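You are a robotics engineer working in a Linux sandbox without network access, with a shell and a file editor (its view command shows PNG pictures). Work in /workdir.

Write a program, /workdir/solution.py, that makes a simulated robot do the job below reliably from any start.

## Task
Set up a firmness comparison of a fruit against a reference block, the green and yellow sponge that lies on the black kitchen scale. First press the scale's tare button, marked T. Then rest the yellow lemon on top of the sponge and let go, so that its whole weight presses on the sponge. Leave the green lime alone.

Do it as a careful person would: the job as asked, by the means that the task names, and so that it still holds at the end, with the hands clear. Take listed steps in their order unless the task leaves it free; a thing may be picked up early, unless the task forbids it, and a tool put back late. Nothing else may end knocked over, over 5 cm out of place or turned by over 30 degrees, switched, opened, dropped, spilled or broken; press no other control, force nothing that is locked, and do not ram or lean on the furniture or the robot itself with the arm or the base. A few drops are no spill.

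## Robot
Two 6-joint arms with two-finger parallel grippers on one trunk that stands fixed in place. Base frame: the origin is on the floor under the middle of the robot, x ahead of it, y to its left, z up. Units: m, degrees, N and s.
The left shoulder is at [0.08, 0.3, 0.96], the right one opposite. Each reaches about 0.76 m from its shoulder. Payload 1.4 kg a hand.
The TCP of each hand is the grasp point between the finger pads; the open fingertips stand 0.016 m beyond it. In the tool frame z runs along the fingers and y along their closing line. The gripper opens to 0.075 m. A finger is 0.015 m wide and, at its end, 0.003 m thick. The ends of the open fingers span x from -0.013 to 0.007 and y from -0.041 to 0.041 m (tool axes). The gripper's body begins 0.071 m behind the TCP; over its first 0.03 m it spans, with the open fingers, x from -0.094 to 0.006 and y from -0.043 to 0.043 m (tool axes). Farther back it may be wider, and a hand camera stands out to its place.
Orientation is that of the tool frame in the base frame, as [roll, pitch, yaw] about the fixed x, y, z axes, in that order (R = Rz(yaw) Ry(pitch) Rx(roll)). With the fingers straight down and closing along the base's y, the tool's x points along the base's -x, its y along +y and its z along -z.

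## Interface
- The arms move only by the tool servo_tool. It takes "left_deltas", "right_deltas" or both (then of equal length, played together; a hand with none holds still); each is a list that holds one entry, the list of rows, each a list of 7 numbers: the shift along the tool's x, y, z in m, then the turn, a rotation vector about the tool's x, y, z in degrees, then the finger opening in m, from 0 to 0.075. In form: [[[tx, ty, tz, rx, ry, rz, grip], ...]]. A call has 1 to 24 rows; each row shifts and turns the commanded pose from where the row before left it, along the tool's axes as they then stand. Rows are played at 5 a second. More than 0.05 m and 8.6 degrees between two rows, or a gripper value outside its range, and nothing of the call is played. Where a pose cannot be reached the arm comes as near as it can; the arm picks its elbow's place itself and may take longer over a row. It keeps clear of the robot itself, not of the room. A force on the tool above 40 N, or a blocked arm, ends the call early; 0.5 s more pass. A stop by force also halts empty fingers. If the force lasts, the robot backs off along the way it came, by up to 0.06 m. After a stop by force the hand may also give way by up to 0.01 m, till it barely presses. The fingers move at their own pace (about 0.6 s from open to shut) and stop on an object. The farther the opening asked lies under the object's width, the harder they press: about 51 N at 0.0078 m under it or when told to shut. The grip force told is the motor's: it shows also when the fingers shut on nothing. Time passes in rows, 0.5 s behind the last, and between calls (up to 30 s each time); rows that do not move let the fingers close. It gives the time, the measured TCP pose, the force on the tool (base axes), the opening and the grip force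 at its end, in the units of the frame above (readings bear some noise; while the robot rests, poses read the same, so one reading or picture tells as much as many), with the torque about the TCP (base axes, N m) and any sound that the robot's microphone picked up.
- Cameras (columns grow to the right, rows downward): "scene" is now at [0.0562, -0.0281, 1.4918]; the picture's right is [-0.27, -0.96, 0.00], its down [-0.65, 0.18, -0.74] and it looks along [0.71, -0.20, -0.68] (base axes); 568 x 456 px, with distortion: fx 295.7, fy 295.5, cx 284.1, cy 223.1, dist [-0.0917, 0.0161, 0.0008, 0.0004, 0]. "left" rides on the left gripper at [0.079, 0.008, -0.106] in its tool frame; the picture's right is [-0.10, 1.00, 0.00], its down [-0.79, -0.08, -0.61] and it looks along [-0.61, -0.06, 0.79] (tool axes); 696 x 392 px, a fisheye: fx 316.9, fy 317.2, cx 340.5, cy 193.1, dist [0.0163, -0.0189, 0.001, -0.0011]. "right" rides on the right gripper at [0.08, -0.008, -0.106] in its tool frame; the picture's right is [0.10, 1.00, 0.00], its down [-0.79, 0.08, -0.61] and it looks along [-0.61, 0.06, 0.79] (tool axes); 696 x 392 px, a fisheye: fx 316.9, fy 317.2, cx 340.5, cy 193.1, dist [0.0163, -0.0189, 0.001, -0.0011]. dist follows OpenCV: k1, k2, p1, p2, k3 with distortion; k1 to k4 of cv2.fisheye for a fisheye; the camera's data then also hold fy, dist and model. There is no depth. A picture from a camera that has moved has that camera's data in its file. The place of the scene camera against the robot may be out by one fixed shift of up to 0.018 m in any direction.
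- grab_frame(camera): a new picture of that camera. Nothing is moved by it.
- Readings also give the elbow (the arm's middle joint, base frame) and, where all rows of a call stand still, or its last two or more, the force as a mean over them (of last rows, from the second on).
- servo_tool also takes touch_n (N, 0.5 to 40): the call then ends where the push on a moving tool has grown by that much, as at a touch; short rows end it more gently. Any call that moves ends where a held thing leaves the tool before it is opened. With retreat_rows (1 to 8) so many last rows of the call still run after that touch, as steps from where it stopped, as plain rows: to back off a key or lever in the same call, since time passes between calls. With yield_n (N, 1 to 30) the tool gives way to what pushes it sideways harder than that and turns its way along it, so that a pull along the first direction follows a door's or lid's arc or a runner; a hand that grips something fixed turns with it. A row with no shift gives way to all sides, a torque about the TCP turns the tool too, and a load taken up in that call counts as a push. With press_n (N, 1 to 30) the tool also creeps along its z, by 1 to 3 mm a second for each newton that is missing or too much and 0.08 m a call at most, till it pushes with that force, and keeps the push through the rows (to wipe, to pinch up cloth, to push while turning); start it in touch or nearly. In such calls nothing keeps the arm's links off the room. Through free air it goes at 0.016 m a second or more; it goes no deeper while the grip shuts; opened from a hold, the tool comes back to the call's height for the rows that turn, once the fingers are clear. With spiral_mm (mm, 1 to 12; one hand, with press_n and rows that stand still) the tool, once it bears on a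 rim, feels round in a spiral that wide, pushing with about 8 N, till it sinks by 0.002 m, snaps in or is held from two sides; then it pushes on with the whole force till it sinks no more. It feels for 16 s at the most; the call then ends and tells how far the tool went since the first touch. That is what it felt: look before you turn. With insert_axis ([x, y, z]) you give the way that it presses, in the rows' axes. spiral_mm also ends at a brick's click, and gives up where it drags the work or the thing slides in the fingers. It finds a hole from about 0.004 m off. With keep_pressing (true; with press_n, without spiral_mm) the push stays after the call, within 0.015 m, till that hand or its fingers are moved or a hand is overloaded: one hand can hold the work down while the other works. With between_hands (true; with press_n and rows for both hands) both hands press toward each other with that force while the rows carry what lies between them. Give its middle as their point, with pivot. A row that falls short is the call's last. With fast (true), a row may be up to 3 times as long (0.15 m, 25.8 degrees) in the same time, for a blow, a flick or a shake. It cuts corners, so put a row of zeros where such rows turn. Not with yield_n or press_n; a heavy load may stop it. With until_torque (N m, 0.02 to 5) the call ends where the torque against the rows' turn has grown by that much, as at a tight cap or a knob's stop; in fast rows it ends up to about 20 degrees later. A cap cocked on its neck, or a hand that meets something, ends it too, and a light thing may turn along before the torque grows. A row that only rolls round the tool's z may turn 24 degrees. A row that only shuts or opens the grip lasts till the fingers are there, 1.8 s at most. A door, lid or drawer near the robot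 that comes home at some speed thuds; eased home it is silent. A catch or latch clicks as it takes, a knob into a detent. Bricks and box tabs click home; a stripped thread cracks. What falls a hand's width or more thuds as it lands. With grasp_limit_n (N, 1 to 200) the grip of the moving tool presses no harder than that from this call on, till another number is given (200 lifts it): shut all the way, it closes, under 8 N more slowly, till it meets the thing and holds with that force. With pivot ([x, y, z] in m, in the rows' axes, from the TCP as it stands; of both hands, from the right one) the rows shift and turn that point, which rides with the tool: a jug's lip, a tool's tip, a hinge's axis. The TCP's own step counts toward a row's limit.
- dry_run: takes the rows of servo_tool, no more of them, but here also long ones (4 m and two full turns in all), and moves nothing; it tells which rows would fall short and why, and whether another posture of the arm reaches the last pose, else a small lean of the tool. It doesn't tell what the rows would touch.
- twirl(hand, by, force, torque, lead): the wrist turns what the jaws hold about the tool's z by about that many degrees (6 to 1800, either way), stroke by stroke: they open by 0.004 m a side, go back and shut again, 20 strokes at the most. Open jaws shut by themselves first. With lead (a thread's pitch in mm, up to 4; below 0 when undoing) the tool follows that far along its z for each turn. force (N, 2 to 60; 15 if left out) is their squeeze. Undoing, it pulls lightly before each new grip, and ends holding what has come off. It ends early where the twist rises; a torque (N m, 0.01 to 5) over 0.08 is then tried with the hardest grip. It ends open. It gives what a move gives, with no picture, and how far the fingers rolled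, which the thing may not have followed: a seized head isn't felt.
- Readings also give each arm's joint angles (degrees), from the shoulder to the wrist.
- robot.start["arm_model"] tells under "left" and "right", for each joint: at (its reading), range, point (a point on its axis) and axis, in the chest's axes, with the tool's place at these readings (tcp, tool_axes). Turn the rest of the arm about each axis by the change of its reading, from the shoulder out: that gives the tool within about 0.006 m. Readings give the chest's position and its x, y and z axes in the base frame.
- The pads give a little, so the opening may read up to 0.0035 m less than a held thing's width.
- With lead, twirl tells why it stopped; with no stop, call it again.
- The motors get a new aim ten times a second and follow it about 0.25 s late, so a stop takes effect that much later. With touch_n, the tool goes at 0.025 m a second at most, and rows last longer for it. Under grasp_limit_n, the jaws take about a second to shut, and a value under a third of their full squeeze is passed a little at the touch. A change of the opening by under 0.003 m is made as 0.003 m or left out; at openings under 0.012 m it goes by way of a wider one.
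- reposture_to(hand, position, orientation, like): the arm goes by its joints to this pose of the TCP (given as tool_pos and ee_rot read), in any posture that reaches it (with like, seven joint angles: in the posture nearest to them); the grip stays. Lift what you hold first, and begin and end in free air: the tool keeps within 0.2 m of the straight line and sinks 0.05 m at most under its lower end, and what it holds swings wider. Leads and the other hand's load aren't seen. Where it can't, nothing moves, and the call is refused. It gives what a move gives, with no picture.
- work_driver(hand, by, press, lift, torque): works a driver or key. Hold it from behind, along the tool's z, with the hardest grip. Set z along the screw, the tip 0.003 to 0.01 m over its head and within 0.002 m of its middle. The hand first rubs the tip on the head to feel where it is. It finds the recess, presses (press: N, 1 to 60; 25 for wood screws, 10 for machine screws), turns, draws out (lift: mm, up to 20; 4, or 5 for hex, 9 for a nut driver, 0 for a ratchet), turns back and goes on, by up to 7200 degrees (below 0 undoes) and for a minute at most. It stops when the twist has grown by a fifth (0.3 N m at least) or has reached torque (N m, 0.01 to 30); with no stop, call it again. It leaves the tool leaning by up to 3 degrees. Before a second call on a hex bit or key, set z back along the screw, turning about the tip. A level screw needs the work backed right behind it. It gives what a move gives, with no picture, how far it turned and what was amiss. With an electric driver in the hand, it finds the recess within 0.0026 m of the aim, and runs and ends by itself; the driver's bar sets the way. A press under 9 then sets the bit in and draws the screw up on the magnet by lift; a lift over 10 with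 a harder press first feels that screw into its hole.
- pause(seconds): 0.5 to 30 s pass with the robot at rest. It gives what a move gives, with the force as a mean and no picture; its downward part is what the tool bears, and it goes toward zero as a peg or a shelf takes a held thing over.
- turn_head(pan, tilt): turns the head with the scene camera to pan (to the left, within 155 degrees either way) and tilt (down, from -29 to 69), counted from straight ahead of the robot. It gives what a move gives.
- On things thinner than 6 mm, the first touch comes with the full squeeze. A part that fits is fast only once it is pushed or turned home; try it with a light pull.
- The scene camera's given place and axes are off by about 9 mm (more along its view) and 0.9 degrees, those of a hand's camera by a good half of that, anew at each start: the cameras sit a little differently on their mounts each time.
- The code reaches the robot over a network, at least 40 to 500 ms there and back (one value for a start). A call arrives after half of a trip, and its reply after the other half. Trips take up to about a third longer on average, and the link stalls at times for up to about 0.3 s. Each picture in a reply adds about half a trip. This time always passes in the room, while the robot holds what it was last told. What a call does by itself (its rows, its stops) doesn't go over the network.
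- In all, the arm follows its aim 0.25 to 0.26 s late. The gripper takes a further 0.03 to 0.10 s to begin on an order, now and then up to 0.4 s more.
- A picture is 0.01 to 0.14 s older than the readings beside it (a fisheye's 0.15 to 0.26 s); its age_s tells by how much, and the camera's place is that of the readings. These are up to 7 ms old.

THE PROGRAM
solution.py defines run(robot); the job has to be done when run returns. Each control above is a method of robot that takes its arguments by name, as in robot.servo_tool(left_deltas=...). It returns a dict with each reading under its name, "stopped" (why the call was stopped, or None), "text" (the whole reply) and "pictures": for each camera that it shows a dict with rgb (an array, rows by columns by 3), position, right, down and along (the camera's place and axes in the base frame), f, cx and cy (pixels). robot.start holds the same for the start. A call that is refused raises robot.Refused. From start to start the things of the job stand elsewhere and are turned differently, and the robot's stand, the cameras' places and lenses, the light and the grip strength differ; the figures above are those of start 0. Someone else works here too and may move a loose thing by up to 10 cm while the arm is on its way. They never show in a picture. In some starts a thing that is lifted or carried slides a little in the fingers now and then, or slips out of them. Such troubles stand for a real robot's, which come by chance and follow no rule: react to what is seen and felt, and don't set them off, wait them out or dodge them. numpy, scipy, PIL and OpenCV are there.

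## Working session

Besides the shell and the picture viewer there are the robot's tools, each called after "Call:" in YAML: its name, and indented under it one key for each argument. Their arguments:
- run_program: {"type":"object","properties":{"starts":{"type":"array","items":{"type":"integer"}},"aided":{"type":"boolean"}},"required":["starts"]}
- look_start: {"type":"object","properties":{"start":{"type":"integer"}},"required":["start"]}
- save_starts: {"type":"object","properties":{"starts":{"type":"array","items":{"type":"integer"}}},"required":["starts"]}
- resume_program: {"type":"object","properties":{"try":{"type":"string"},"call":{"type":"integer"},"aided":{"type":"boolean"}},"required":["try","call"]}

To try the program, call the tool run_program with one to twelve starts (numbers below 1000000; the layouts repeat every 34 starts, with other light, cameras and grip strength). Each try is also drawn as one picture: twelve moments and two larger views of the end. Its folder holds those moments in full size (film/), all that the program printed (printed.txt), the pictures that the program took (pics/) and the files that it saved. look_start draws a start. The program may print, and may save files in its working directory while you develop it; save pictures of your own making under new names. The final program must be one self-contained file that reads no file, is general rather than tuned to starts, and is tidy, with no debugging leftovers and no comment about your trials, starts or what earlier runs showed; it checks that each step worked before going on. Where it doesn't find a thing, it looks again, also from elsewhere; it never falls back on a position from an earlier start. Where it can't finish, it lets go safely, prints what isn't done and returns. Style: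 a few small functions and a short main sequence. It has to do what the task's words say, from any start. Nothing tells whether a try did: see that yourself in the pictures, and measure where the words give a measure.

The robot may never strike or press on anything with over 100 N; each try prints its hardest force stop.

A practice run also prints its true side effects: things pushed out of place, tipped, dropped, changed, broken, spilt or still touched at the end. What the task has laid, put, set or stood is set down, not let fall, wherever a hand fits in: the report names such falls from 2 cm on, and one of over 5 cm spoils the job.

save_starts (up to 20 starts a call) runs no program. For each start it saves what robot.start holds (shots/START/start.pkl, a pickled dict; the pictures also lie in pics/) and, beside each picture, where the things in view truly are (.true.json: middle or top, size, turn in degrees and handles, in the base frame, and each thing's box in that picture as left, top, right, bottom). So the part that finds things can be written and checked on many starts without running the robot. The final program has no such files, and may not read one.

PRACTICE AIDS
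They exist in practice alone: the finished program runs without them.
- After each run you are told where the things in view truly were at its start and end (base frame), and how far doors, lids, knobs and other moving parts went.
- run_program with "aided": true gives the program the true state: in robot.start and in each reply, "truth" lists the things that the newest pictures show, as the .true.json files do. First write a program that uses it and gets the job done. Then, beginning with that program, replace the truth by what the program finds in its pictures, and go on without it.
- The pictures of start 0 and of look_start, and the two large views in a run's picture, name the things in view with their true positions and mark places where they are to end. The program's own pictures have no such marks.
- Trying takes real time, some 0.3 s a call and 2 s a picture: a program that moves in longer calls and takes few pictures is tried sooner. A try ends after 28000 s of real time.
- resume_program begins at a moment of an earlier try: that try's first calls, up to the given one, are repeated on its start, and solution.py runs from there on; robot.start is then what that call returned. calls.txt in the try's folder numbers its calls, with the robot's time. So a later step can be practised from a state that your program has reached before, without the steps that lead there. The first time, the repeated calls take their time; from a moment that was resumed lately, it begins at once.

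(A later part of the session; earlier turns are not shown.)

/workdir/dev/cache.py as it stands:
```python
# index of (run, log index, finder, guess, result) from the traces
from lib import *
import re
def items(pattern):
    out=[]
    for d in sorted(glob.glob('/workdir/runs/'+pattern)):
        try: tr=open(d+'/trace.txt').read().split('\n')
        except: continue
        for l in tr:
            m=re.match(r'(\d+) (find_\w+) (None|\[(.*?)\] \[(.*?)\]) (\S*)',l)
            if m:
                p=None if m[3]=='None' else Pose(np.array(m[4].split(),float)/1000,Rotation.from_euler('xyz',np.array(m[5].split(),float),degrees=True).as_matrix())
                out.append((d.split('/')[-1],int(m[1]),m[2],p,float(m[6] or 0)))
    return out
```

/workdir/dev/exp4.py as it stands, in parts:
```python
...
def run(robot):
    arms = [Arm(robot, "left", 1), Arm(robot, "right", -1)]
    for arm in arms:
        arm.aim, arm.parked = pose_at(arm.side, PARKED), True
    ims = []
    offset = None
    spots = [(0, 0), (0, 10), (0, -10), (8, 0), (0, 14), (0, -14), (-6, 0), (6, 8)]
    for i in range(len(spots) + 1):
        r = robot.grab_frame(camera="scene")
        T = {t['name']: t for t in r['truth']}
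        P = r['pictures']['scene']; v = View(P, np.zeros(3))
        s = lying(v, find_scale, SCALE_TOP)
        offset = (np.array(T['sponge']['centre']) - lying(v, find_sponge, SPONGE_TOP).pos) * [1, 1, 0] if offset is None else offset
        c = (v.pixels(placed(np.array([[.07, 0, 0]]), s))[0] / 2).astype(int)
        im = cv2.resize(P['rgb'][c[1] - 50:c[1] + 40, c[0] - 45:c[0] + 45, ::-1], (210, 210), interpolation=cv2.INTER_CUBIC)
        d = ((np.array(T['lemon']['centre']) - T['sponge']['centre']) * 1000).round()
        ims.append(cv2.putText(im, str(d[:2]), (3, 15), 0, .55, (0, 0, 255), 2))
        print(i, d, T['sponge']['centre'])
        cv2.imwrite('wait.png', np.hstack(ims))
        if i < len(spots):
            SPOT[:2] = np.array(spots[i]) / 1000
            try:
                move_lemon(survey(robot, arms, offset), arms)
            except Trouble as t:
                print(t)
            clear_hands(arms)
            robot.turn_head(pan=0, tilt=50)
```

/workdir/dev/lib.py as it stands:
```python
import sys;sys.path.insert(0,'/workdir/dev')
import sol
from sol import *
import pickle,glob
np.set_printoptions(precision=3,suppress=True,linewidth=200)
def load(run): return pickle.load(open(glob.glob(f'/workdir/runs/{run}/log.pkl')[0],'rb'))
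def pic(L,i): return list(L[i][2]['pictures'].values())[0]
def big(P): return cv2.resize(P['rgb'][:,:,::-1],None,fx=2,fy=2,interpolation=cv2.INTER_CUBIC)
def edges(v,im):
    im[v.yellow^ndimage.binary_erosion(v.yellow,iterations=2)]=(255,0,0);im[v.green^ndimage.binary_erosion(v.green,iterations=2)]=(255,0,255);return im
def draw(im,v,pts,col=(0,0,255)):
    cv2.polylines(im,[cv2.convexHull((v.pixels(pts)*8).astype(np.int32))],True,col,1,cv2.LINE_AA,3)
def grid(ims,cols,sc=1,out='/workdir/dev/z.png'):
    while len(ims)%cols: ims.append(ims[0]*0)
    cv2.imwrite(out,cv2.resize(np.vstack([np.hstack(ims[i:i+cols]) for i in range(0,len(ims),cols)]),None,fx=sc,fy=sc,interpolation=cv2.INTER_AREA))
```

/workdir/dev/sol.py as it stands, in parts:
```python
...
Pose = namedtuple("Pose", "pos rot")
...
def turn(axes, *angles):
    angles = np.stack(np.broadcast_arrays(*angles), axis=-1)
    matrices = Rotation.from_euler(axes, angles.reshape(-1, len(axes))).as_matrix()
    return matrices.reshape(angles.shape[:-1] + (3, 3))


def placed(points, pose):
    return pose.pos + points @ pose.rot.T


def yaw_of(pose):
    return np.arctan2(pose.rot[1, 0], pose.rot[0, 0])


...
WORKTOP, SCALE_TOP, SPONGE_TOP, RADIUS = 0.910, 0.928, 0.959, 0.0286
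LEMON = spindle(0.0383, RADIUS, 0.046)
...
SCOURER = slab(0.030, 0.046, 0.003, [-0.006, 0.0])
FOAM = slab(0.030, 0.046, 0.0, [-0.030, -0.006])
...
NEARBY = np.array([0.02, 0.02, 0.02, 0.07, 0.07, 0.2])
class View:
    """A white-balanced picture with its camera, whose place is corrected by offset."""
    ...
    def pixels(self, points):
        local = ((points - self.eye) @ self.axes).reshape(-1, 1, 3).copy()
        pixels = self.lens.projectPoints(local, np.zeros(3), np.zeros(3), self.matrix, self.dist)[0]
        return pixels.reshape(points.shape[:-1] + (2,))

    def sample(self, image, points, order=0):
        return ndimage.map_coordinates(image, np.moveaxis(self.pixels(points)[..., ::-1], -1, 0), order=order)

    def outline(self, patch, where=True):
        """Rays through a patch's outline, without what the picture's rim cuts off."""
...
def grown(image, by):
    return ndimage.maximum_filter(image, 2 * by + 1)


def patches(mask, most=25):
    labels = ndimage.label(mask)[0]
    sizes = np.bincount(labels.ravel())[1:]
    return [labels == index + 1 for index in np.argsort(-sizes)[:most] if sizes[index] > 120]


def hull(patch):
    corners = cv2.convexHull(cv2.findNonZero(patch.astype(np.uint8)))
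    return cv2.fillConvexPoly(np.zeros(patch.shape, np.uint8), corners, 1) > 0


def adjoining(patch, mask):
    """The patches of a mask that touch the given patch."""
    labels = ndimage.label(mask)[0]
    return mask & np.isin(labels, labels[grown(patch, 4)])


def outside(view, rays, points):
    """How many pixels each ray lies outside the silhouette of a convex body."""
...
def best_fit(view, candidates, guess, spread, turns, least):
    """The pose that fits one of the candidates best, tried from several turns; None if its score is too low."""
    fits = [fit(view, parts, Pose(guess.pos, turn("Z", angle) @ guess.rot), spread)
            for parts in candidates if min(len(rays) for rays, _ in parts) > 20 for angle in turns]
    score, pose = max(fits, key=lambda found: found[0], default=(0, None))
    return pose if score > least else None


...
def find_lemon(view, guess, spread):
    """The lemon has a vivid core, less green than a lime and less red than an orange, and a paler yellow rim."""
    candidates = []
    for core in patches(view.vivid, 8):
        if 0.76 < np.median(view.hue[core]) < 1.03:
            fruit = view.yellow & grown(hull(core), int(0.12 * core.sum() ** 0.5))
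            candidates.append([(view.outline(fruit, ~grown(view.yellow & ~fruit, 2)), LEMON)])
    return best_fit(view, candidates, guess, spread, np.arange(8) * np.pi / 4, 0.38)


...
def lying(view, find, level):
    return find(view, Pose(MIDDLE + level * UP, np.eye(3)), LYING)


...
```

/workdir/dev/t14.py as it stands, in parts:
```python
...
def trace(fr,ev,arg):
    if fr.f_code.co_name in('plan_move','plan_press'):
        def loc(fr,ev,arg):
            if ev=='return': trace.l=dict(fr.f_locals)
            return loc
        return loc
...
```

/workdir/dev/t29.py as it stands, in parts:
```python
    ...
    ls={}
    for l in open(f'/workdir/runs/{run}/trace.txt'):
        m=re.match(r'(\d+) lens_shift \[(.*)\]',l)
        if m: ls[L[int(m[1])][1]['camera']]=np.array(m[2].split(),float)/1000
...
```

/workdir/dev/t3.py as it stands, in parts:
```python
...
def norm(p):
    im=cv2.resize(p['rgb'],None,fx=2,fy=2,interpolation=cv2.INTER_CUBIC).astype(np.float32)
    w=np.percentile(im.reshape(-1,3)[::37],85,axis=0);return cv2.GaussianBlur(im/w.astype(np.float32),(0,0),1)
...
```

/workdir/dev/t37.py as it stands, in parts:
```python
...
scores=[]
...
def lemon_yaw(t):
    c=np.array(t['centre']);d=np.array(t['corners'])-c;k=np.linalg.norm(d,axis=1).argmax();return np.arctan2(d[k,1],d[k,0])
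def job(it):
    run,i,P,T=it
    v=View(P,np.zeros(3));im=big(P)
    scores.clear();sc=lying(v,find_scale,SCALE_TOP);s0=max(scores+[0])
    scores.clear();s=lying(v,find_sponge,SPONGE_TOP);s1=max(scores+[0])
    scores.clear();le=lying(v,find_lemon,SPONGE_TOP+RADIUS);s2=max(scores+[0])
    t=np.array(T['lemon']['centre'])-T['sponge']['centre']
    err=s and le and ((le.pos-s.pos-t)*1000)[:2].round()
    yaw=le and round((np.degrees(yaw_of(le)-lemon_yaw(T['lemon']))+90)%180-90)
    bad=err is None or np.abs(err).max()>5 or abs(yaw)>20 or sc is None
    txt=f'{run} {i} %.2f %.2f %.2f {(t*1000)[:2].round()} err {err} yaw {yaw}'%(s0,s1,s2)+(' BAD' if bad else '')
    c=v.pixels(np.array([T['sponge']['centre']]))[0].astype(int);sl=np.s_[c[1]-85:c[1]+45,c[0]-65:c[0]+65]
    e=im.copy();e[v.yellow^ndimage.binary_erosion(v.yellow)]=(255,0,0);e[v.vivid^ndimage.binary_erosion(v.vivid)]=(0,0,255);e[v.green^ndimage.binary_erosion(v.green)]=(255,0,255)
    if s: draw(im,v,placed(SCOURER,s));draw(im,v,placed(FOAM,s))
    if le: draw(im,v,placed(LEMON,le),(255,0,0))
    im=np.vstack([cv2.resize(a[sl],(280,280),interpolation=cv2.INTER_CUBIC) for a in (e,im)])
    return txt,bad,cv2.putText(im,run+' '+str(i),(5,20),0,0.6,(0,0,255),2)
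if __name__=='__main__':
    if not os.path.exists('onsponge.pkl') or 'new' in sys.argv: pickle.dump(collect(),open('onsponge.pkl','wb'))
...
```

View /workdir/dev/z.png

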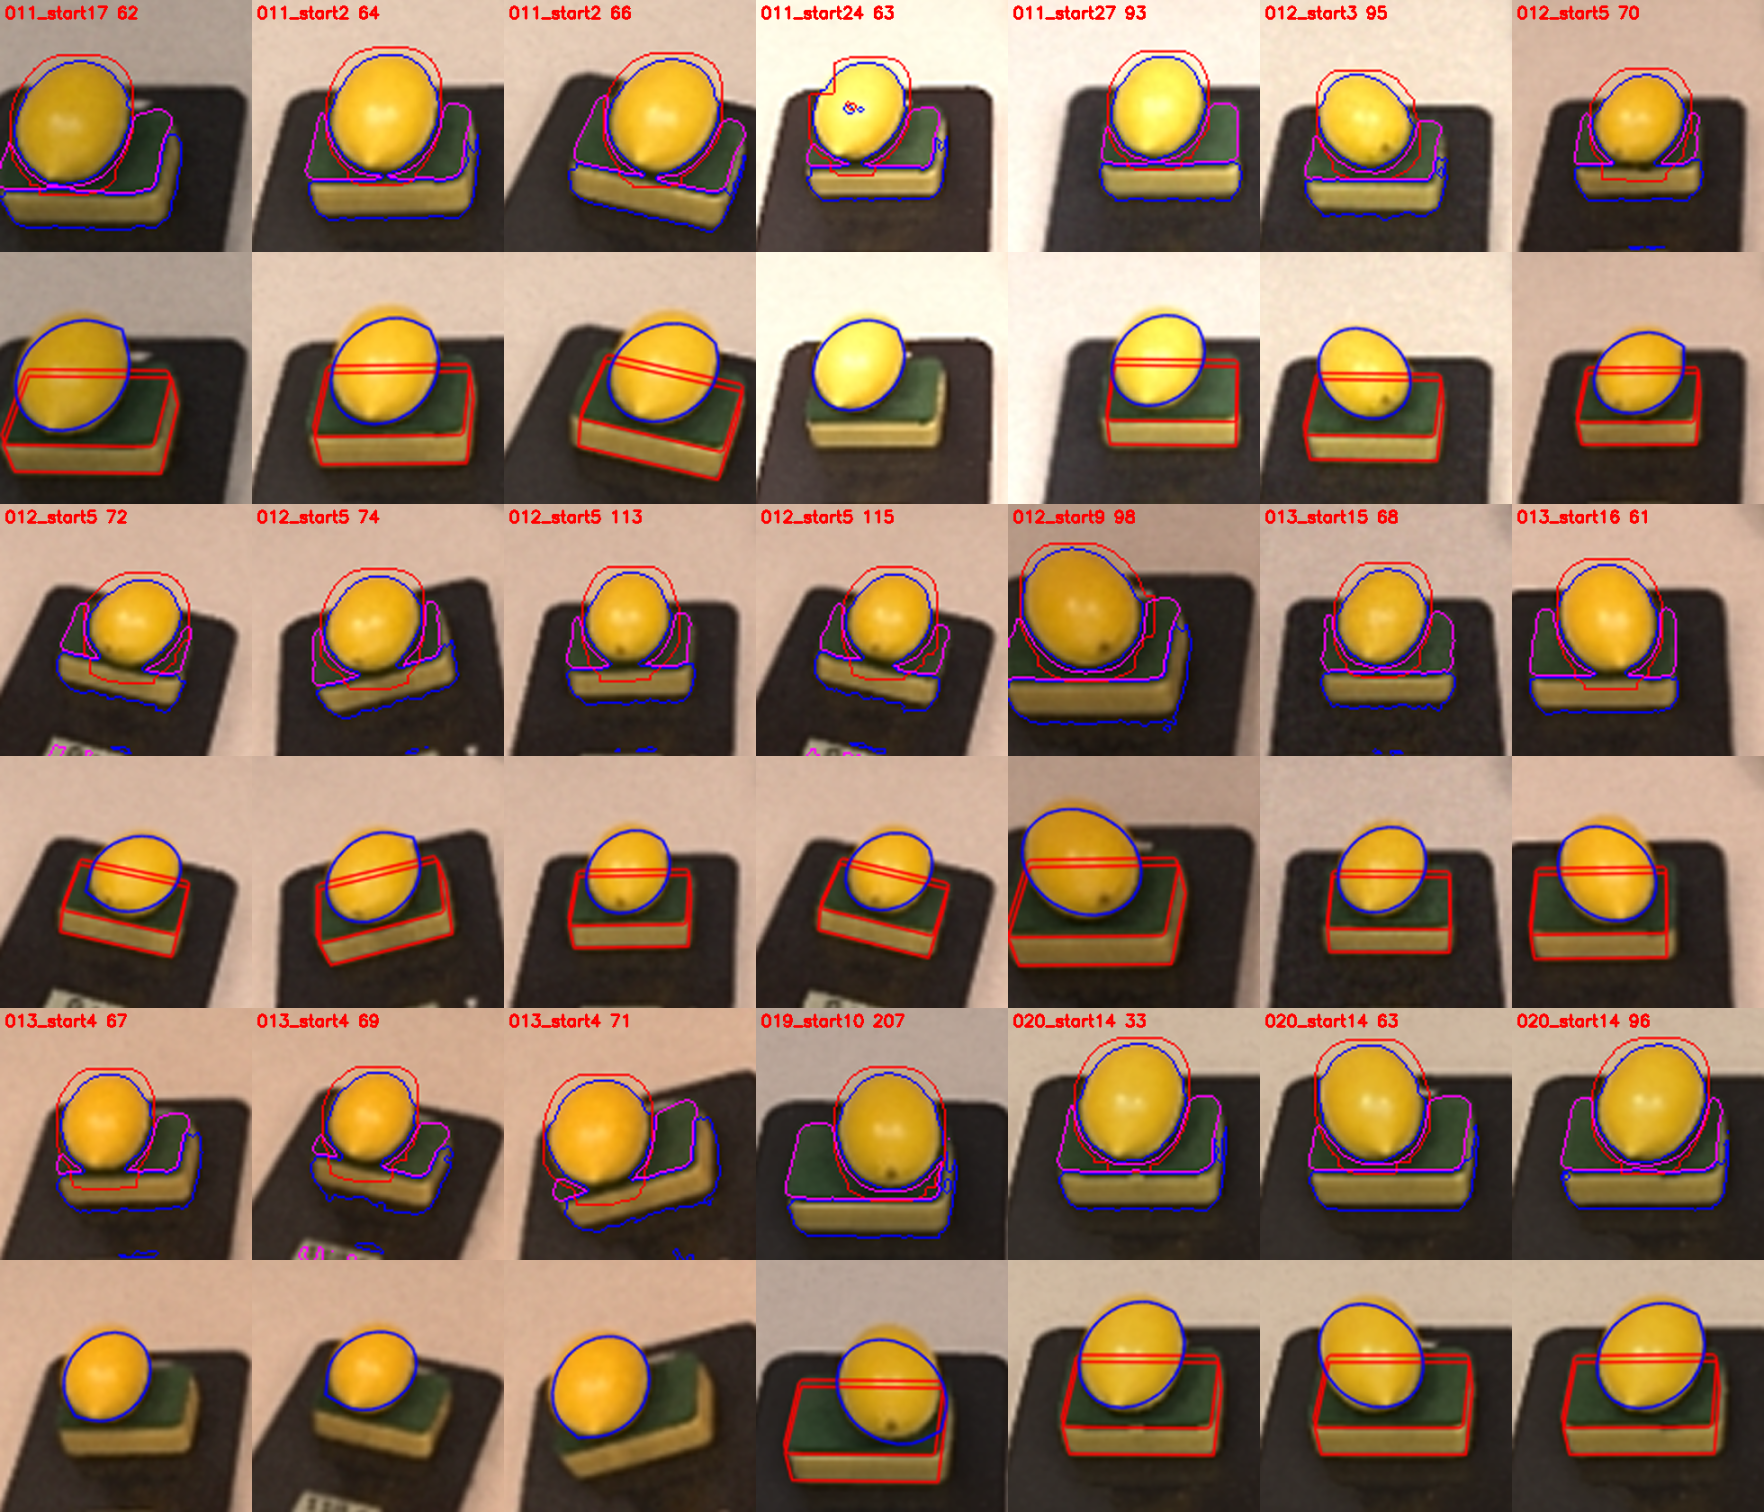

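```bash
cd /workdir/dev && cat > t38.py <<'EOF'
from lib import *
I=pickle.load(open('onsponge.pkl','rb'))
print({k:(v if k!='corners' else len(v)) for k,v in I[0][3]['lemon'].items()})
print(np.round((np.array(I[0][3]['lemon']['corners'])-I[0][3]['lemon']['centre'])*1000,1))
ims=[]
for run,i,P,T in I:
    v=View(P,np.zeros(3));scale=lying(v,find_scale,SCALE_TOP)
    x, y = np.mgrid[0.0105:-0.0105:42j, 0.028:-0.028:112j]
    face = v.sample(v.grey, placed(np.stack([x, y, 0 * x + 0.0005], axis=-1), scale), order=1)
    ink = face < np.mean(np.percentile(face, [3, 70]))
    c=np.array(T['lemon']['centre']);d=np.array(T['lemon']['corners'])-c;k=np.linalg.norm(d,axis=1).argmax()
    cols=ink[8:-8].sum(axis=0)>2
    print(run,i,'z %.1f'%(1000*(c[2]-T['sponge']['centre'][2])),'tip',(d[k]*1000).round(),'width',np.ptp(np.nonzero(cols)[0]),cols.sum(), 'std %.1f'%np.nonzero(ink[8:-8,4:-4])[1].std())
    ims.append(np.vstack([cv2.normalize(face,None,0,255,cv2.NORM_MINMAX),255-255*ink]).astype(np.uint8))
    ims[-1]=np.pad(ims[-1],4,constant_values=128)
grid(ims,10,1.4)
EOF
python t38.py
```

```text
{'name': 'lemon', 'centre': [0.545, 0.168, 0.986], 'corners': 4, 'top_z': 1.016}
[[ 35. -16.   2.]
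 [  1.  29.   2.]
 [-43.  19.  -1.]
 [ -6. -29.   0.]]
006_start33 63 z 42.0 tip [-43.  19.  -1.] width 94 68 std 29.2
006_start9 103 z 43.0 tip [46.  5. -2.] width 61 49 std 20.1
011_start17 62 z 43.0 tip [-46.   4.  -1.] width 62 50 std 20.4
011_start2 64 z 43.0 tip [-46.   3.  -1.] width 97 70 std 29.9
011_start2 66 z 43.0 tip [-46.   3.  -1.] width 98 70 std 30.3
011_start2 68 z 43.0 tip [-46.   3.  -1.] width 97 71 std 30.4
011_start24 63 z 43.0 tip [-45.  12.  -2.] width 93 60 std 28.5
011_start24 65 z 43.0 tip [-45.  12.  -2.] width 95 64 std 29.9
011_start25 61 z 42.0 tip [46.  4.  1.] width 96 68 std 30.4
011_start27 93 z 42.0 tip [-46.   6.  -1.] width 96 61 std 29.7
012_start0 66 z 42.0 tip [ 40. -24.   0.] width 85 50 std 19.3
012_start22 83 z 43.0 tip [-43. -17.  -2.] width 95 70 std 29.8
012_start26 97 z 42.0 tip [-24. -39.  -1.] width 93 62 std 28.6
012_start3 95 z 42.0 tip [40. 23. -1.] width 91 64 std 28.9
012_start32 87 z 42.0 tip [-42. -21.  -1.] width 96 67 std 30.4
012_start5 70 z 42.0 tip [ 44. -14.   1.] width 61 49 std 19.7
012_start5 72 z 42.0 tip [ 44. -14.   1.] width 61 48 std 20.4
012_start5 74 z 42.0 tip [ 44. -14.   1.] width 61 50 std 19.9
012_start5 113 z 43.0 tip [47. -2.  0.] width 59 46 std 19.8
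012_start5 115 z 43.0 tip [47. -2.  0.] width 62 50 std 20.1
012_start5 117 z 43.0 tip [47. -2.  0.] width 61 49 std 20.1
012_start7 63 z 43.0 tip [-46.  -9.  -3.] width 60 49 std 19.8
012_start9 98 z 42.0 tip [40. 23. -1.] width 62 50 std 20.3
013_start1 70 z 43.0 tip [47. -1. -1.] width 94 72 std 29.7
013_start10 70 z 42.0 tip [46. -3. -1.] width 61 50 std 20.0
013_start11 70 z 43.0 tip [ 39. -25.  -1.] width 92 58 std 28.0
013_start12 68 z 43.0 tip [ 43. -19.  -1.] width 100 76 std 30.7
013_start13 61 z 43.0 tip [-42. -20.  -1.] width 97 78 std 30.0
013_start14 94 z 43.0 tip [-40. -24.  -1.] width 62 50 std 20.3
013_start15 68 z 42.0 tip [-45.  10.  -1.] width 92 59 std 28.5
013_start16 61 z 43.0 tip [-45. -11.  -2.] width 97 70 std 29.7
013_start18 68 z 43.0 tip [46.  7. -1.] width 63 52 std 20.4
013_start4 67 z 42.0 tip [-46.   0.  -1.] width 94 58 std 27.7
013_start4 69 z 42.0 tip [-46.   0.  -1.] width 95 70 std 28.6
013_start4 71 z 42.0 tip [-46.   0.  -1.] width 94 69 std 29.9
013_start6 66 z 43.0 tip [-40.  23.  -1.] width 94 61 std 29.5
013_start8 64 z 42.0 tip [46.  6. -1.] width 93 64 std 29.3
019_start10 1 z 42.0 tip [46. -3. -1.] width 60 49 std 19.9
019_start10 37 z 43.0 tip [46.  7. -2.] width 60 49 std 20.0
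019_start10 71 z 43.0 tip [46.  3. -2.] width 60 49 std 20.0
019_start10 106 z 43.0 tip [46.  8. -2.] width 60 49 std 19.9
019_start10 139 z 42.0 tip [47.  4. -1.] width 96 73 std 30.1
019_start10 175 z 43.0 tip [45.  7. -2.] width 60 49 std 20.0
019_start10 207 z 43.0 tip [46.  6. -1.] width 60 49 std 19.9
019_start10 239 z 42.0 tip [ 43. -16.  -1.] width 96 73 std 30.1
019_start10 275 z 43.0 tip [45. 12. -1.] width 60 49 std 19.9
020_start14 1 z 43.0 tip [-40. -24.  -1.] width 62 50 std 20.3
020_start14 33 z 43.0 tip [-46.   4.  -1.] width 97 69 std 29.7
020_start14 63 z 43.0 tip [-44. -14.  -2.] width 97 69 std 29.5
020_start14 96 z 43.0 tip [-46.   8.  -2.] width 97 68 std 29.5
020_start14 130 z 43.0 tip [-44. -15.   0.] width 62 50 std 20.3
020_start14 164 z 42.0 tip [-46.   8.   0.] width 97 70 std 29.5
020_start14 198 z 43.0 tip [-46.  -8.   0.] width 62 50 std 20.2
021_start13 1 z 43.0 tip [-42. -20.  -1.] width 97 80 std 30.1
021_start13 39 z 42.0 tip [-45.  10.  -2.] width 97 79 std 30.3
021_start13 75 z 42.0 tip [-46.  -9.  -1.] width 97 80 std 30.2
021_start13 110 z 42.0 tip [-46.   8.  -1.] width 61 48 std 20.3
021_start13 145 z 42.0 tip [-46.  -5.  -1.] width 61 49 std 20.2
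021_start13 179 z 42.0 tip [-46.   0.  -1.] width 97 78 std 30.3
021_start13 214 z 43.0 tip [-46.  -3.  -2.] width 60 47 std 20.1
021_start13 247 z 42.0 tip [-46.   5.  -1.] width 97 80 std 30.3
021_start13 283 z 43.0 tip [-44. -14.   1.] width 97 79 std 30.1
```

```bash
cd /workdir/dev && cp sol.py sol_v3.py && cat > t39.py <<'EOF'
# outline of the lemon against the model at its true pose (shifted sideways to fit), by direction
from lib import *
from t37 import lemon_yaw
I=pickle.load(open('onsponge.pkl','rb'))
for run,i,P,T in I[::3]:
    v=View(P,np.zeros(3))
    c=np.array(T['lemon']['centre']);px=v.pixels(c[None])[0].astype(int)
    core=[p for p in patches(v.vivid,8) if p[px[1],px[0]] or p[px[1]+8,px[0]]][0]
    fruit = v.yellow & grown(hull(core), int(0.12 * core.sum() ** 0.5))
    rays=v.outline(fruit, ~grown(v.yellow & ~fruit, 2))
    rot=turn('Z',lemon_yaw(T['lemon']))
    f=lambda x:outside(v,rays,placed(LEMON,Pose(c+[x[0],x[1],0],rot)))
    s=least_squares(f,[0,0],loss='soft_l1',x_scale=0.001,diff_step=None);e=f(s.x)
    p=v.pixels(v.eye+rays);p-=p.mean(0);a=(np.degrees(np.arctan2(p[:,0],-p[:,1]))+22.5)%360//45
    print(run,i,len(rays),'r %.1f'%(np.linalg.norm(p,axis=1).mean()/2),np.array([np.mean(e[a==k]) if (a==k).any() else np.nan for k in range(8)]).round(1))
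EOF
python t39.py
```

```text
006_start33 63 83 r 14.4 [0.6 0.9 1.  0.3 0.6 0.8 0.9 0.4]
011_start2 64 71 r 15.0 [2.6 2.3 1.2 2.6 0.9 2.  1.5 1.4]
011_start24 63 86 r 12.7 [1.5 1.6 0.8 1.9 1.  2.1 0.6 0.8]
011_start27 93 70 r 12.5 [1.1 1.4 1.5 0.8 0.8 1.2 1.4 0.9]
012_start26 97 72 r 12.5 [0.7 0.5 0.8 0.5 0.6 0.5 0.8 0.7]
012_start5 70 72 r 12.3 [1.5 1.6 1.1 2.9 0.9 2.3 1.5 1. ]
012_start5 113 74 r 12.0 [1.7 1.4 1.1 2.4 0.7 2.3 1.3 1. ]
012_start7 63 72 r 12.7 [0.9 0.8 0.9 0.4 0.8 0.6 1.  0.5]
013_start10 70 79 r 14.0 [0.7 0.8 1.1 0.5 0.4 0.9 1.3 0.5]
013_start13 61 85 r 14.9 [0.9 0.6 0.8 0.5 0.6 0.5 1.  0.5]
013_start16 61 85 r 13.9 [2.2 1.7 1.6 2.4 1.2 2.3 1.5 1.7]
013_start4 69 71 r 12.1 [1.9 1.8 1.6 2.6 2.1 2.4 1.2 1.1]
013_start8 64 84 r 14.8 [0.6 0.6 0.9 0.5 0.3 0.7 1.1 0.4]
019_start10 71 79 r 13.9 [0.6 0.7 0.9 0.7 0.4 0.7 0.8 0.6]
019_start10 175 79 r 13.9 [0.6 0.7 0.9 0.7 0.4 0.7 0.9 0.6]
019_start10 275 78 r 13.8 [0.8 0.4 0.9 0.5 0.6 0.6 0.6 0.6]
020_start14 63 80 r 14.1 [1.3 1.  1.2 0.9 1.  1.  1.1 1.1]
020_start14 164 92 r 15.0 [1.7 1.7 1.3 2.2 1.6 2.1 1.2 1.2]
021_start13 39 98 r 15.6 [1.5 1.6 0.9 2.2 1.3 2.  1.1 0.7]
021_start13 145 84 r 14.5 [0.9 0.9 0.9 0.5 0.6 0.8 0.9 0.5]
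021_start13 247 92 r 15.4 [1.3 1.5 0.9 2.4 1.  2.3 0.9 0.8]
```

```bash
cd /workdir/dev && python - <<'EOF'
s=open('sol.py').read()
old="""            candidates.append([(view.outline(fruit, ~grown(view.yellow & ~fruit, 2)), LEMON)])
"""
new="""            clear = ~grown(view.yellow & ~fruit, 4)
            candidates.append([(view.outline(ndimage.binary_erosion(fruit, iterations=2), clear), LEMON)])
"""
assert old in s
open('sol.py','w').write(s.replace(old,new))
EOF
python t37.py all | awk '{print $1,$2,$5,$(NF-6),$(NF-5),$(NF-4),$(NF-3),$(NF-2),$(NF-1),$NF}'
```

```text
awk: cmd. line:1: (FILENAME=- FNR=1) fatal: attempt to access field -5
Exception ignored on flushing sys.stdout:
BrokenPipeError: [Errno 32] Broken pipe
```

```bash
cd /workdir/dev && python t37.py all > o.txt; grep -c BAD o.txt; grep BAD o.txt; awk '{printf "%s ", $5}' o.txt; echo; grep -o 'yaw -\?[0-9]*' o.txt | awk '{printf "%s ", $2}'
```

```text
4
011_start24 63 0.86 0.00 0.80 [-1.  7.] err None yaw 1 BAD
013_start4 67 0.86 0.00 0.77 [-5.  7.] err None yaw -6 BAD
013_start4 69 0.89 0.41 0.80 [-5.  7.] err None yaw -5 BAD
013_start4 71 0.87 0.00 0.82 [-5.  7.] err None yaw -4 BAD
 0.95 0.94 0.96 0.94 0.74 0.97 0.80 0.97 0.96 0.96 0.78 0.74 0.95 0.85 0.97 0.79 0.79 0.81 0.79 0.81 0.81 0.97 0.95 0.97 0.96 0.92 0.97 0.96 0.93 0.97 0.77 0.96 0.77 0.80 0.82 0.80 0.94 0.96 0.96 0.96 0.96 0.95 0.96 0.94 0.77 0.95 0.94 0.96 0.96 0.96 0.96 0.81 0.95 0.96 0.80 0.82 0.95 0.96 0.95 0.97 0.84 0.90 
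-4 -4 -8 -8 -7 -7 1 -10 -1 -6 13 6 -2 2 1 -11 -12 -10 -3 -3 -3 -5 9 -4 -3 -3 -8 2 5 -3 -3 -3 -6 -5 -4 -7 -1 -3 -1 0 1 -1 0 1 -5 -2 5 -6 -3 -7 3 -3 -2 1 -3 -5 -1 -4 -2 -3 -3 -5 
```

```bash
cd /workdir/dev && cat > t40.py <<'EOF'
# variants of the lemon finder on all logged pictures
from cache import *
from multiprocessing import Pool
from t37 import lemon_yaw, scores
import os
def collect():
    out=[]
    for run in sorted({d.split('/')[-1] for d in glob.glob('/workdir/runs/01[123]*')}):
        L=load(run);J=[i for i in items(run) if i[2]=='find_lemon'];ls={};seen=set()
        for l in open(f'/workdir/runs/{run}/trace.txt'):
            m=re.match(r'(\d+) lens_shift \[(.*)\]',l)
            if m: ls[L[int(m[1])][1]['camera']]=np.array(m[2].split(),float)/1000
        last=None
        for r,i,fn,p,sc in J:
            if i in seen: continue
            seen.add(i)
            while L[i][0]!='grab_frame': i-=1
            cam=L[i][1]['camera'];T={t['name']:t for t in L[i][2].get('truth',[])}
            if 'lemon' not in T: continue
            t=T['lemon']
            if cam=='scene':
                if t['centre']!=last: out.append((run,i,'head' if t['centre'][2]<.96 else 'onsp',pic(L,i),np.zeros(3),None,t))
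                last=t['centre']
            elif cam in ls and p:
                rot=Rotation.from_euler('xyz',L[i-1][2][cam+'_ee_rot'],degrees=True).as_matrix()
                out.append((run,i,'held' if L[i-1][2][cam+'_width']<.07 else 'hand',pic(L,i),rot@ls[cam],p,t))
    return out
def variant(er,cl,dark):
    def find(view, guess, spread):
        candidates = []
        for core in patches(view.vivid, 8):
            if 0.76 < np.median(view.hue[core]) < 1.03:
                fruit = view.yellow & grown(hull(core), int(0.12 * core.sum() ** 0.5))
                clear = ~grown(view.yellow & ~fruit, cl)
                if er: fruit = fruit & ~ndimage.binary_dilation(~fruit & (view.grey < dark), iterations=er)
                candidates.append([(view.outline(fruit, clear), LEMON)])
        return best_fit(view, candidates, guess, spread, np.arange(8) * np.pi / 4, 0.3)
    return find
V=[(0,2,9),(0,4,9),(1,4,9),(2,4,9),(2,4,.45)]
def job(it):
    run,i,kind,P,off,p,t=it;v=View(P,off);c=np.array(t['centre']);out=[]
    for a in V:
        scores.clear()
        s=lying(v,variant(*a),c[2]) if p is None else variant(*a)(v,Pose(p.pos,np.eye(3)),NEARBY)
        out.append([max(scores+[0]),abs((np.degrees(yaw_of(s)-lemon_yaw(t))+90)%180-90),(np.linalg.norm(s.pos-v.eye)-np.linalg.norm(c-v.eye))*1000] if s else [0,np.nan,np.nan])
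    return out
if __name__=='__main__':
    if not os.path.exists('lemons.pkl'): pickle.dump(collect(),open('lemons.pkl','wb'))
    I=pickle.load(open('lemons.pkl','rb'));print(len(I))
    with Pool(2) as Pl: R=np.array(Pl.map(job,I))
    K=np.array([i[2] for i in I])
    for k in 'head','onsp','hand','held':
        print(k,(K==k).sum())
        for j,a in enumerate(V):
            r=R[K==k,j];print('  ',a,'score',np.percentile(r[:,0],[0,10,50]).round(2),'yaw',np.nanpercentile(r[:,1],[50,90,100]).round(),'depth',np.nanpercentile(r[:,2],[0,10,50,90,100]).round())
EOF
time timeout 570 python t40.py
```

```text
429
head 62
   (0, 2, 9) score [0.57 0.9  0.94] yaw [ 3.  6. 33.] depth [-12. -11.   4.  14.  20.]
   (0, 4, 9) score [0.6  0.9  0.94] yaw [ 3.  6. 25.] depth [-12. -11.   4.  14.  20.]
   (1, 4, 9) score [0.71 0.83 0.97] yaw [ 2. 10. 12.] depth [-11. -10.   5.  15.  21.]
   (2, 4, 9) score [0.7  0.74 0.87] yaw [ 4. 18. 23.] depth [-10.  -9.   6.  16.  22.]
   (2, 4, 0.45) score [0.77 0.9  0.94] yaw [3. 6. 9.] depth [-12. -11.   4.  14.  20.]
onsp 23
   (0, 2, 9) score [0.57 0.59 0.8 ] yaw [14. 26. 29.] depth [-21.  -4.   6.  13.  29.]
   (0, 4, 9) score [0.59 0.61 0.8 ] yaw [14. 26. 29.] depth [-21.  -3.   6.  13.  29.]
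   (1, 4, 9) score [0.66 0.67 0.9 ] yaw [ 9. 19. 21.] depth [-21.  -3.   7.  14.  30.]
   (2, 4, 9) score [0.74 0.79 0.96] yaw [ 4.  8. 10.] depth [-20.  -2.   7.  16.  31.]
   (2, 4, 0.45) score [0.68 0.8  0.9 ] yaw [ 6. 11. 15.] depth [-19.  -1.   8.  16.  32.]
hand 269
   (0, 2, 9) score [0.   0.66 0.81] yaw [ 5. 28. 86.] depth [-33.  -3.   4.   8.  12.]
   (0, 4, 9) score [0.   0.66 0.81] yaw [ 5. 28. 86.] depth [-33.  -3.   4.   8.  12.]
   (1, 4, 9) score [0.   0.67 0.82] yaw [ 5. 28. 86.] depth [-45.  -2.   5.   9.  14.]
   (2, 4, 9) score [0.   0.68 0.82] yaw [ 5. 25. 86.] depth [-44.  -0.   7.  10.  16.]
   (2, 4, 0.45) score [0.   0.67 0.82] yaw [ 6. 34. 86.] depth [-46.  -2.   5.   9.  13.]
held 75
   (0, 2, 9) score [0.49 0.55 0.64] yaw [31. 50. 78.] depth [-4. -1.  2.  5.  8.]
   (0, 4, 9) score [0.49 0.55 0.64] yaw [31. 50. 78.] depth [-4. -1.  2.  5.  8.]
   (1, 4, 9) score [0.49 0.56 0.65] yaw [29. 50. 71.] depth [-3. -0.  3.  6.  9.]
   (2, 4, 9) score [0.48 0.56 0.65] yaw [24. 48. 78.] depth [-3.  0.  4.  6. 10.]
   (2, 4, 0.45) score [0.5  0.59 0.68] yaw [24. 48. 68.] depth [-3.  0.  3.  6.  8.]
real	3m14.717s
user	6m12.687s
sys	0m6.130s
```

```bash
cd /workdir/dev && python - <<'EOF'
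s=open('sol.py').read()
old=s[s.index("            fruit = view.yellow & grown(hull(core)"):s.index("    return best_fit(view, candidates, guess, spread, np.arange(8)")]
new="""            fruit = view.yellow & grown(hull(core), int(0.12 * core.sum() ** 0.5))
            bleeding = ndimage.binary_dilation(~fruit & (view.grey < 0.45), iterations=2)
            candidates.append([(view.outline(fruit & ~bleeding, ~grown(view.yellow & ~fruit, 4)), LEMON)])
"""
open('sol.py','w').write(s.replace(old,new))
EOF
cat > t41.py <<'EOF'
from lib import *
I=pickle.load(open('onsponge.pkl','rb'));ims=[]
for run,i,P,T in I:
    if (run,i) not in [('011_start24',63),('013_start4',67),('013_start4',69),('013_start4',71),('012_start5',70),('021_start13',75)]: continue
    view=View(P,np.zeros(3));im=big(P)
    c=view.pixels(np.array([T['sponge']['centre']]))[0].astype(int);sl=np.s_[c[1]-65:c[1]+45,c[0]-55:c[0]+55]
    for pale in patches(adjoining(view.green, view.yellow & ~view.vivid & (view.hue < 1.1)), 6):
        band = pale & (view.tint > 0.5 * np.percentile(view.tint[pale], 90))
        clear = ~grown(view.yellow & ~pale, 6)
        for top in accumulate(patches(adjoining(band, view.green), 2), np.logical_or):
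            if not top[sl].any(): continue
            parts=[(view.outline(hull(top), clear), SCOURER), (view.outline(band, clear & ~grown(top, 4)), FOAM)]
            print(run,i,[len(r) for r,_ in parts],top.sum())
            e=cv2.resize(im[sl],None,fx=4,fy=4,interpolation=cv2.INTER_CUBIC)
            for (r,_),col in zip(parts,[(255,0,255),(0,0,255)]):
                if len(r):
                    for p in view.pixels(view.eye+r): cv2.circle(e,tuple(((p-[sl[1].start,sl[0].start]+.5)*4).astype(int).tolist()),2,col,-1)
            ims.append(e)
grid(ims,4)
EOF
python t41.py
```

```text
011_start24 63 [17, 72] 648
011_start24 63 [17, 72] 788
012_start5 70 [14, 39] 260
012_start5 70 [30, 39] 516
013_start4 67 [14, 78] 554
013_start4 69 [14, 41] 508
013_start4 71 [17, 79] 772
013_start4 71 [17, 79] 905
021_start13 75 [48, 93] 1146
021_start13 75 [57, 93] 1387
```

View /workdir/dev/z.png

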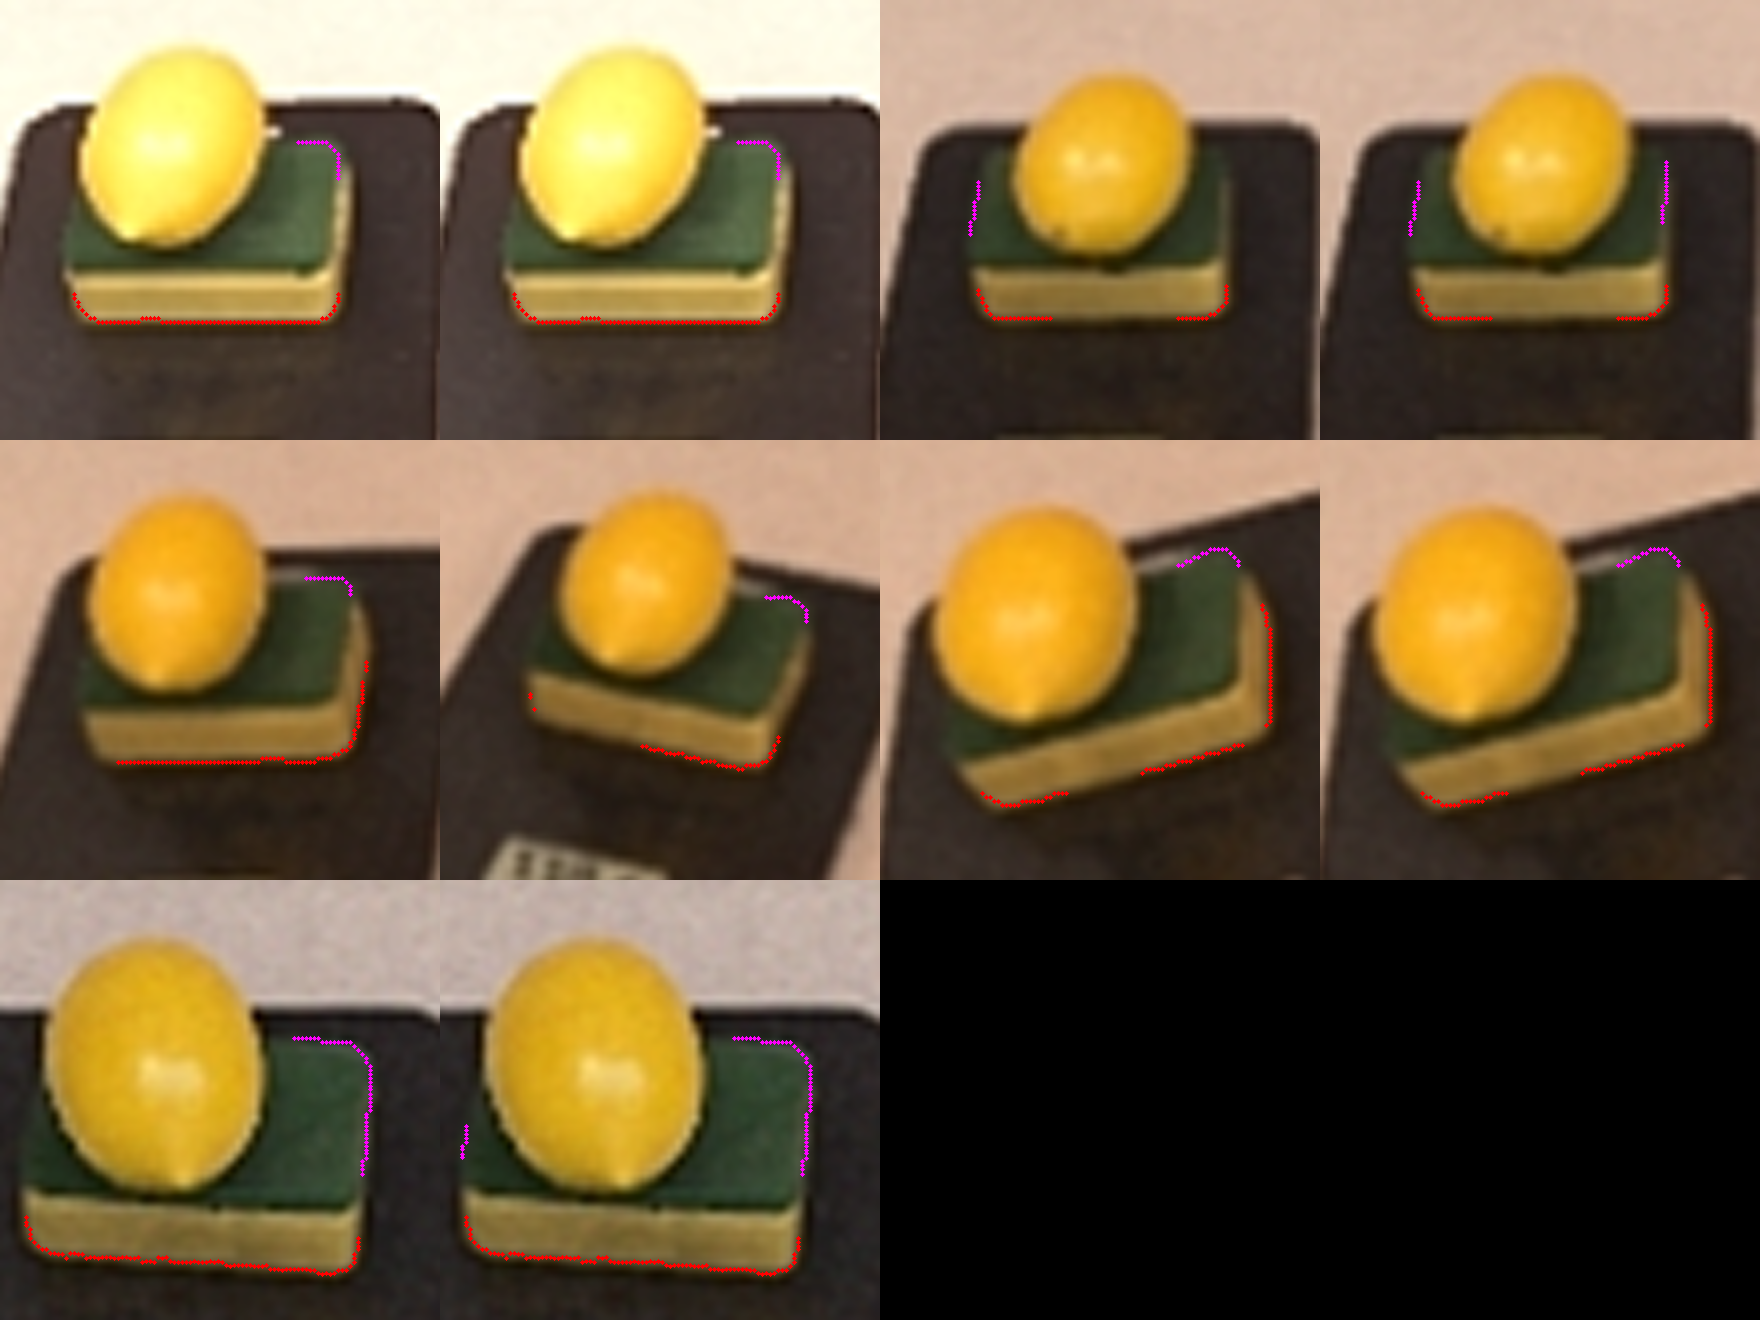

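```bash
cd /workdir/dev && sed -i 's/for rays, _ in parts) > 20 for angle/for rays, _ in parts) > 8 for angle/' sol.py && python t37.py all > o.txt; grep -c BAD o.txt; grep -E 'BAD|start4 |start24' o.txt; awk '{printf "%s ", $4}' o.txt; echo; cat t9.py; cat t29.py
```

```text
0
011_start24 63 0.86 0.97 0.79 [-1.  7.] err [-1. -0.] yaw -7
011_start24 65 0.86 0.97 0.95 [-1.  7.] err [0. 1.] yaw -3
013_start4 67 0.86 0.92 0.72 [-5.  7.] err [-0.  1.] yaw -10
013_start4 69 0.89 0.88 0.72 [-5.  7.] err [0. 1.] yaw -11
013_start4 71 0.87 0.92 0.77 [-5.  7.] err [-1.  1.] yaw -8
 0.94 0.78 0.78 0.92 0.90 0.81 0.97 0.97 0.81 0.92 0.97 0.92 0.92 0.96 0.79 0.91 0.90 0.95 0.97 0.96 0.97 0.91 0.77 0.93 0.86 0.95 0.85 0.85 0.93 0.82 0.92 0.89 0.92 0.88 0.92 0.98 0.89 0.87 0.88 0.89 0.87 0.87 0.89 0.90 0.97 0.89 0.86 0.86 0.88 0.87 0.86 0.91 0.89 0.83 0.93 0.92 0.85 0.87 0.92 0.92 0.93 0.86 
import sys;sys.path.insert(0,'dev')
import sol
from sol import *
import pickle,json,os,time
np.set_printoptions(precision=1,suppress=True,linewidth=200)
shares=[]
_fit=sol.fit
def f(*a):
    r=_fit(*a);shares.append(r[0]);return r
sol.fit=f
for s in range(34):
    if not os.path.exists(f'shots/{s}/start.pkl'): continue
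    v=View(pickle.load(open(f'shots/{s}/start.pkl','rb'))['pictures']['scene'],np.zeros(3))
    T={t['name']:t for t in json.load(open(f'shots/{s}/pics/000_scene.true.json'))['things']}
    print(s,end=' ');t0=time.time()
    for fn,z,n,off in((find_scale,SCALE_TOP,'kitchen scale',-.086),(find_sponge,SPONGE_TOP,'sponge',0),(find_lemon,WORKTOP+RADIUS,'lemon',0)):
        shares.clear()
        p=fn(v,Pose(np.array([.55,0,z]),np.eye(3)),LYING)
        print(n[-5:],None if p is None else ((p.pos-np.r_[T[n]['centre'][0]+off,T[n]['centre'][1],z])*1000).round().astype(int),None if p is None else round(np.degrees(yaw_of(p))),len(shares),'%.2f'%max(shares+[0]),end=' | ')
    c=np.array(T['lemon']['corners']);d=c-np.array(T['lemon']['centre']);k=np.linalg.norm(d,axis=1).argmax()
    print(round(np.degrees(np.arctan2(d[k,1],d[k,0]))),'%.1fs'%(time.time()-t0))
from cache import *
scores=[]
_fit=sol.fit
def f(*a):
    r=_fit(*a);scores.append(r[0]);return r
sol.fit=f
def tr(r,n): 
    t=[t for t in r.get('truth',[]) if t['name']==n]
    return np.array(t[0]['centre']) if t else None
I=sum((items(p) for p in (sys.argv[1:] or ['011*','006*'])),[]);ims=[]
for run in sorted({i[0] for i in I}):
    L=load(run);J=[i for i in I if i[0]==run];n=0
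    ls={}
    for l in open(f'/workdir/runs/{run}/trace.txt'):
        m=re.match(r'(\d+) lens_shift \[(.*)\]',l)
        if m: ls[L[int(m[1])][1]['camera']]=np.array(m[2].split(),float)/1000
    sp=None
    for k,(r,i,fn,p,sc) in enumerate(J):
        if L[i][0]!='grab_frame': continue
        cam=L[i][1]['camera']
        if fn!='find_sponge': continue
        if cam=='scene': head=p or head; continue
        n+=1
        if n>5: break
        R=L[i][2];rot=Rotation.from_euler('xyz',L[i-1][2][cam+'_ee_rot'],degrees=True).as_matrix()
        v=View(pic(L,i),rot@ls[cam]);scores.clear()
        s=find_sponge(v,head,NEARBY);s1=max(scores+[0]);scores.clear()
        le=find_lemon(v,J[k-1][3],NEARBY);s2=max(scores+[0])
        sp=tr(R,'sponge') if tr(R,'sponge') is not None else tr(L[0][2],'sponge')
        t=tr(R,'lemon')-sp-[0,0,.015]
        e=None if not(s and le) else ((le.pos-s.pos)@(turn('Z',-yaw_of(s)*0)@s.rot)*np.r_[np.sign(s.rot[0,0]),np.sign(s.rot[0,0]),1]-t)*1000
        print(run,i,'lean %.0f'%np.degrees(np.arcsin(-rot[2,0])),'sp %.2f le %.2f'%(s1,s2),'true',(t*1000).round(),'err',e if e is None else e.round(1),s and Rotation.from_matrix(s.rot).as_euler('xyz',degrees=True).round(),s and ((s.pos-head.pos)*1000).round())
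        im=big(pic(L,i))
        if s: draw(im,v,placed(SCOURER,s));draw(im,v,placed(FOAM,s))
        if le: draw(im,v,placed(LEMON,le),(255,0,0))
        if n in(1,2): ims.append(cv2.putText(im[:560,400:1000].copy(),f'{run[4:]} {i}',(5,25),0,.8,(0,0,255),2))
grid(ims,6,.55)
```

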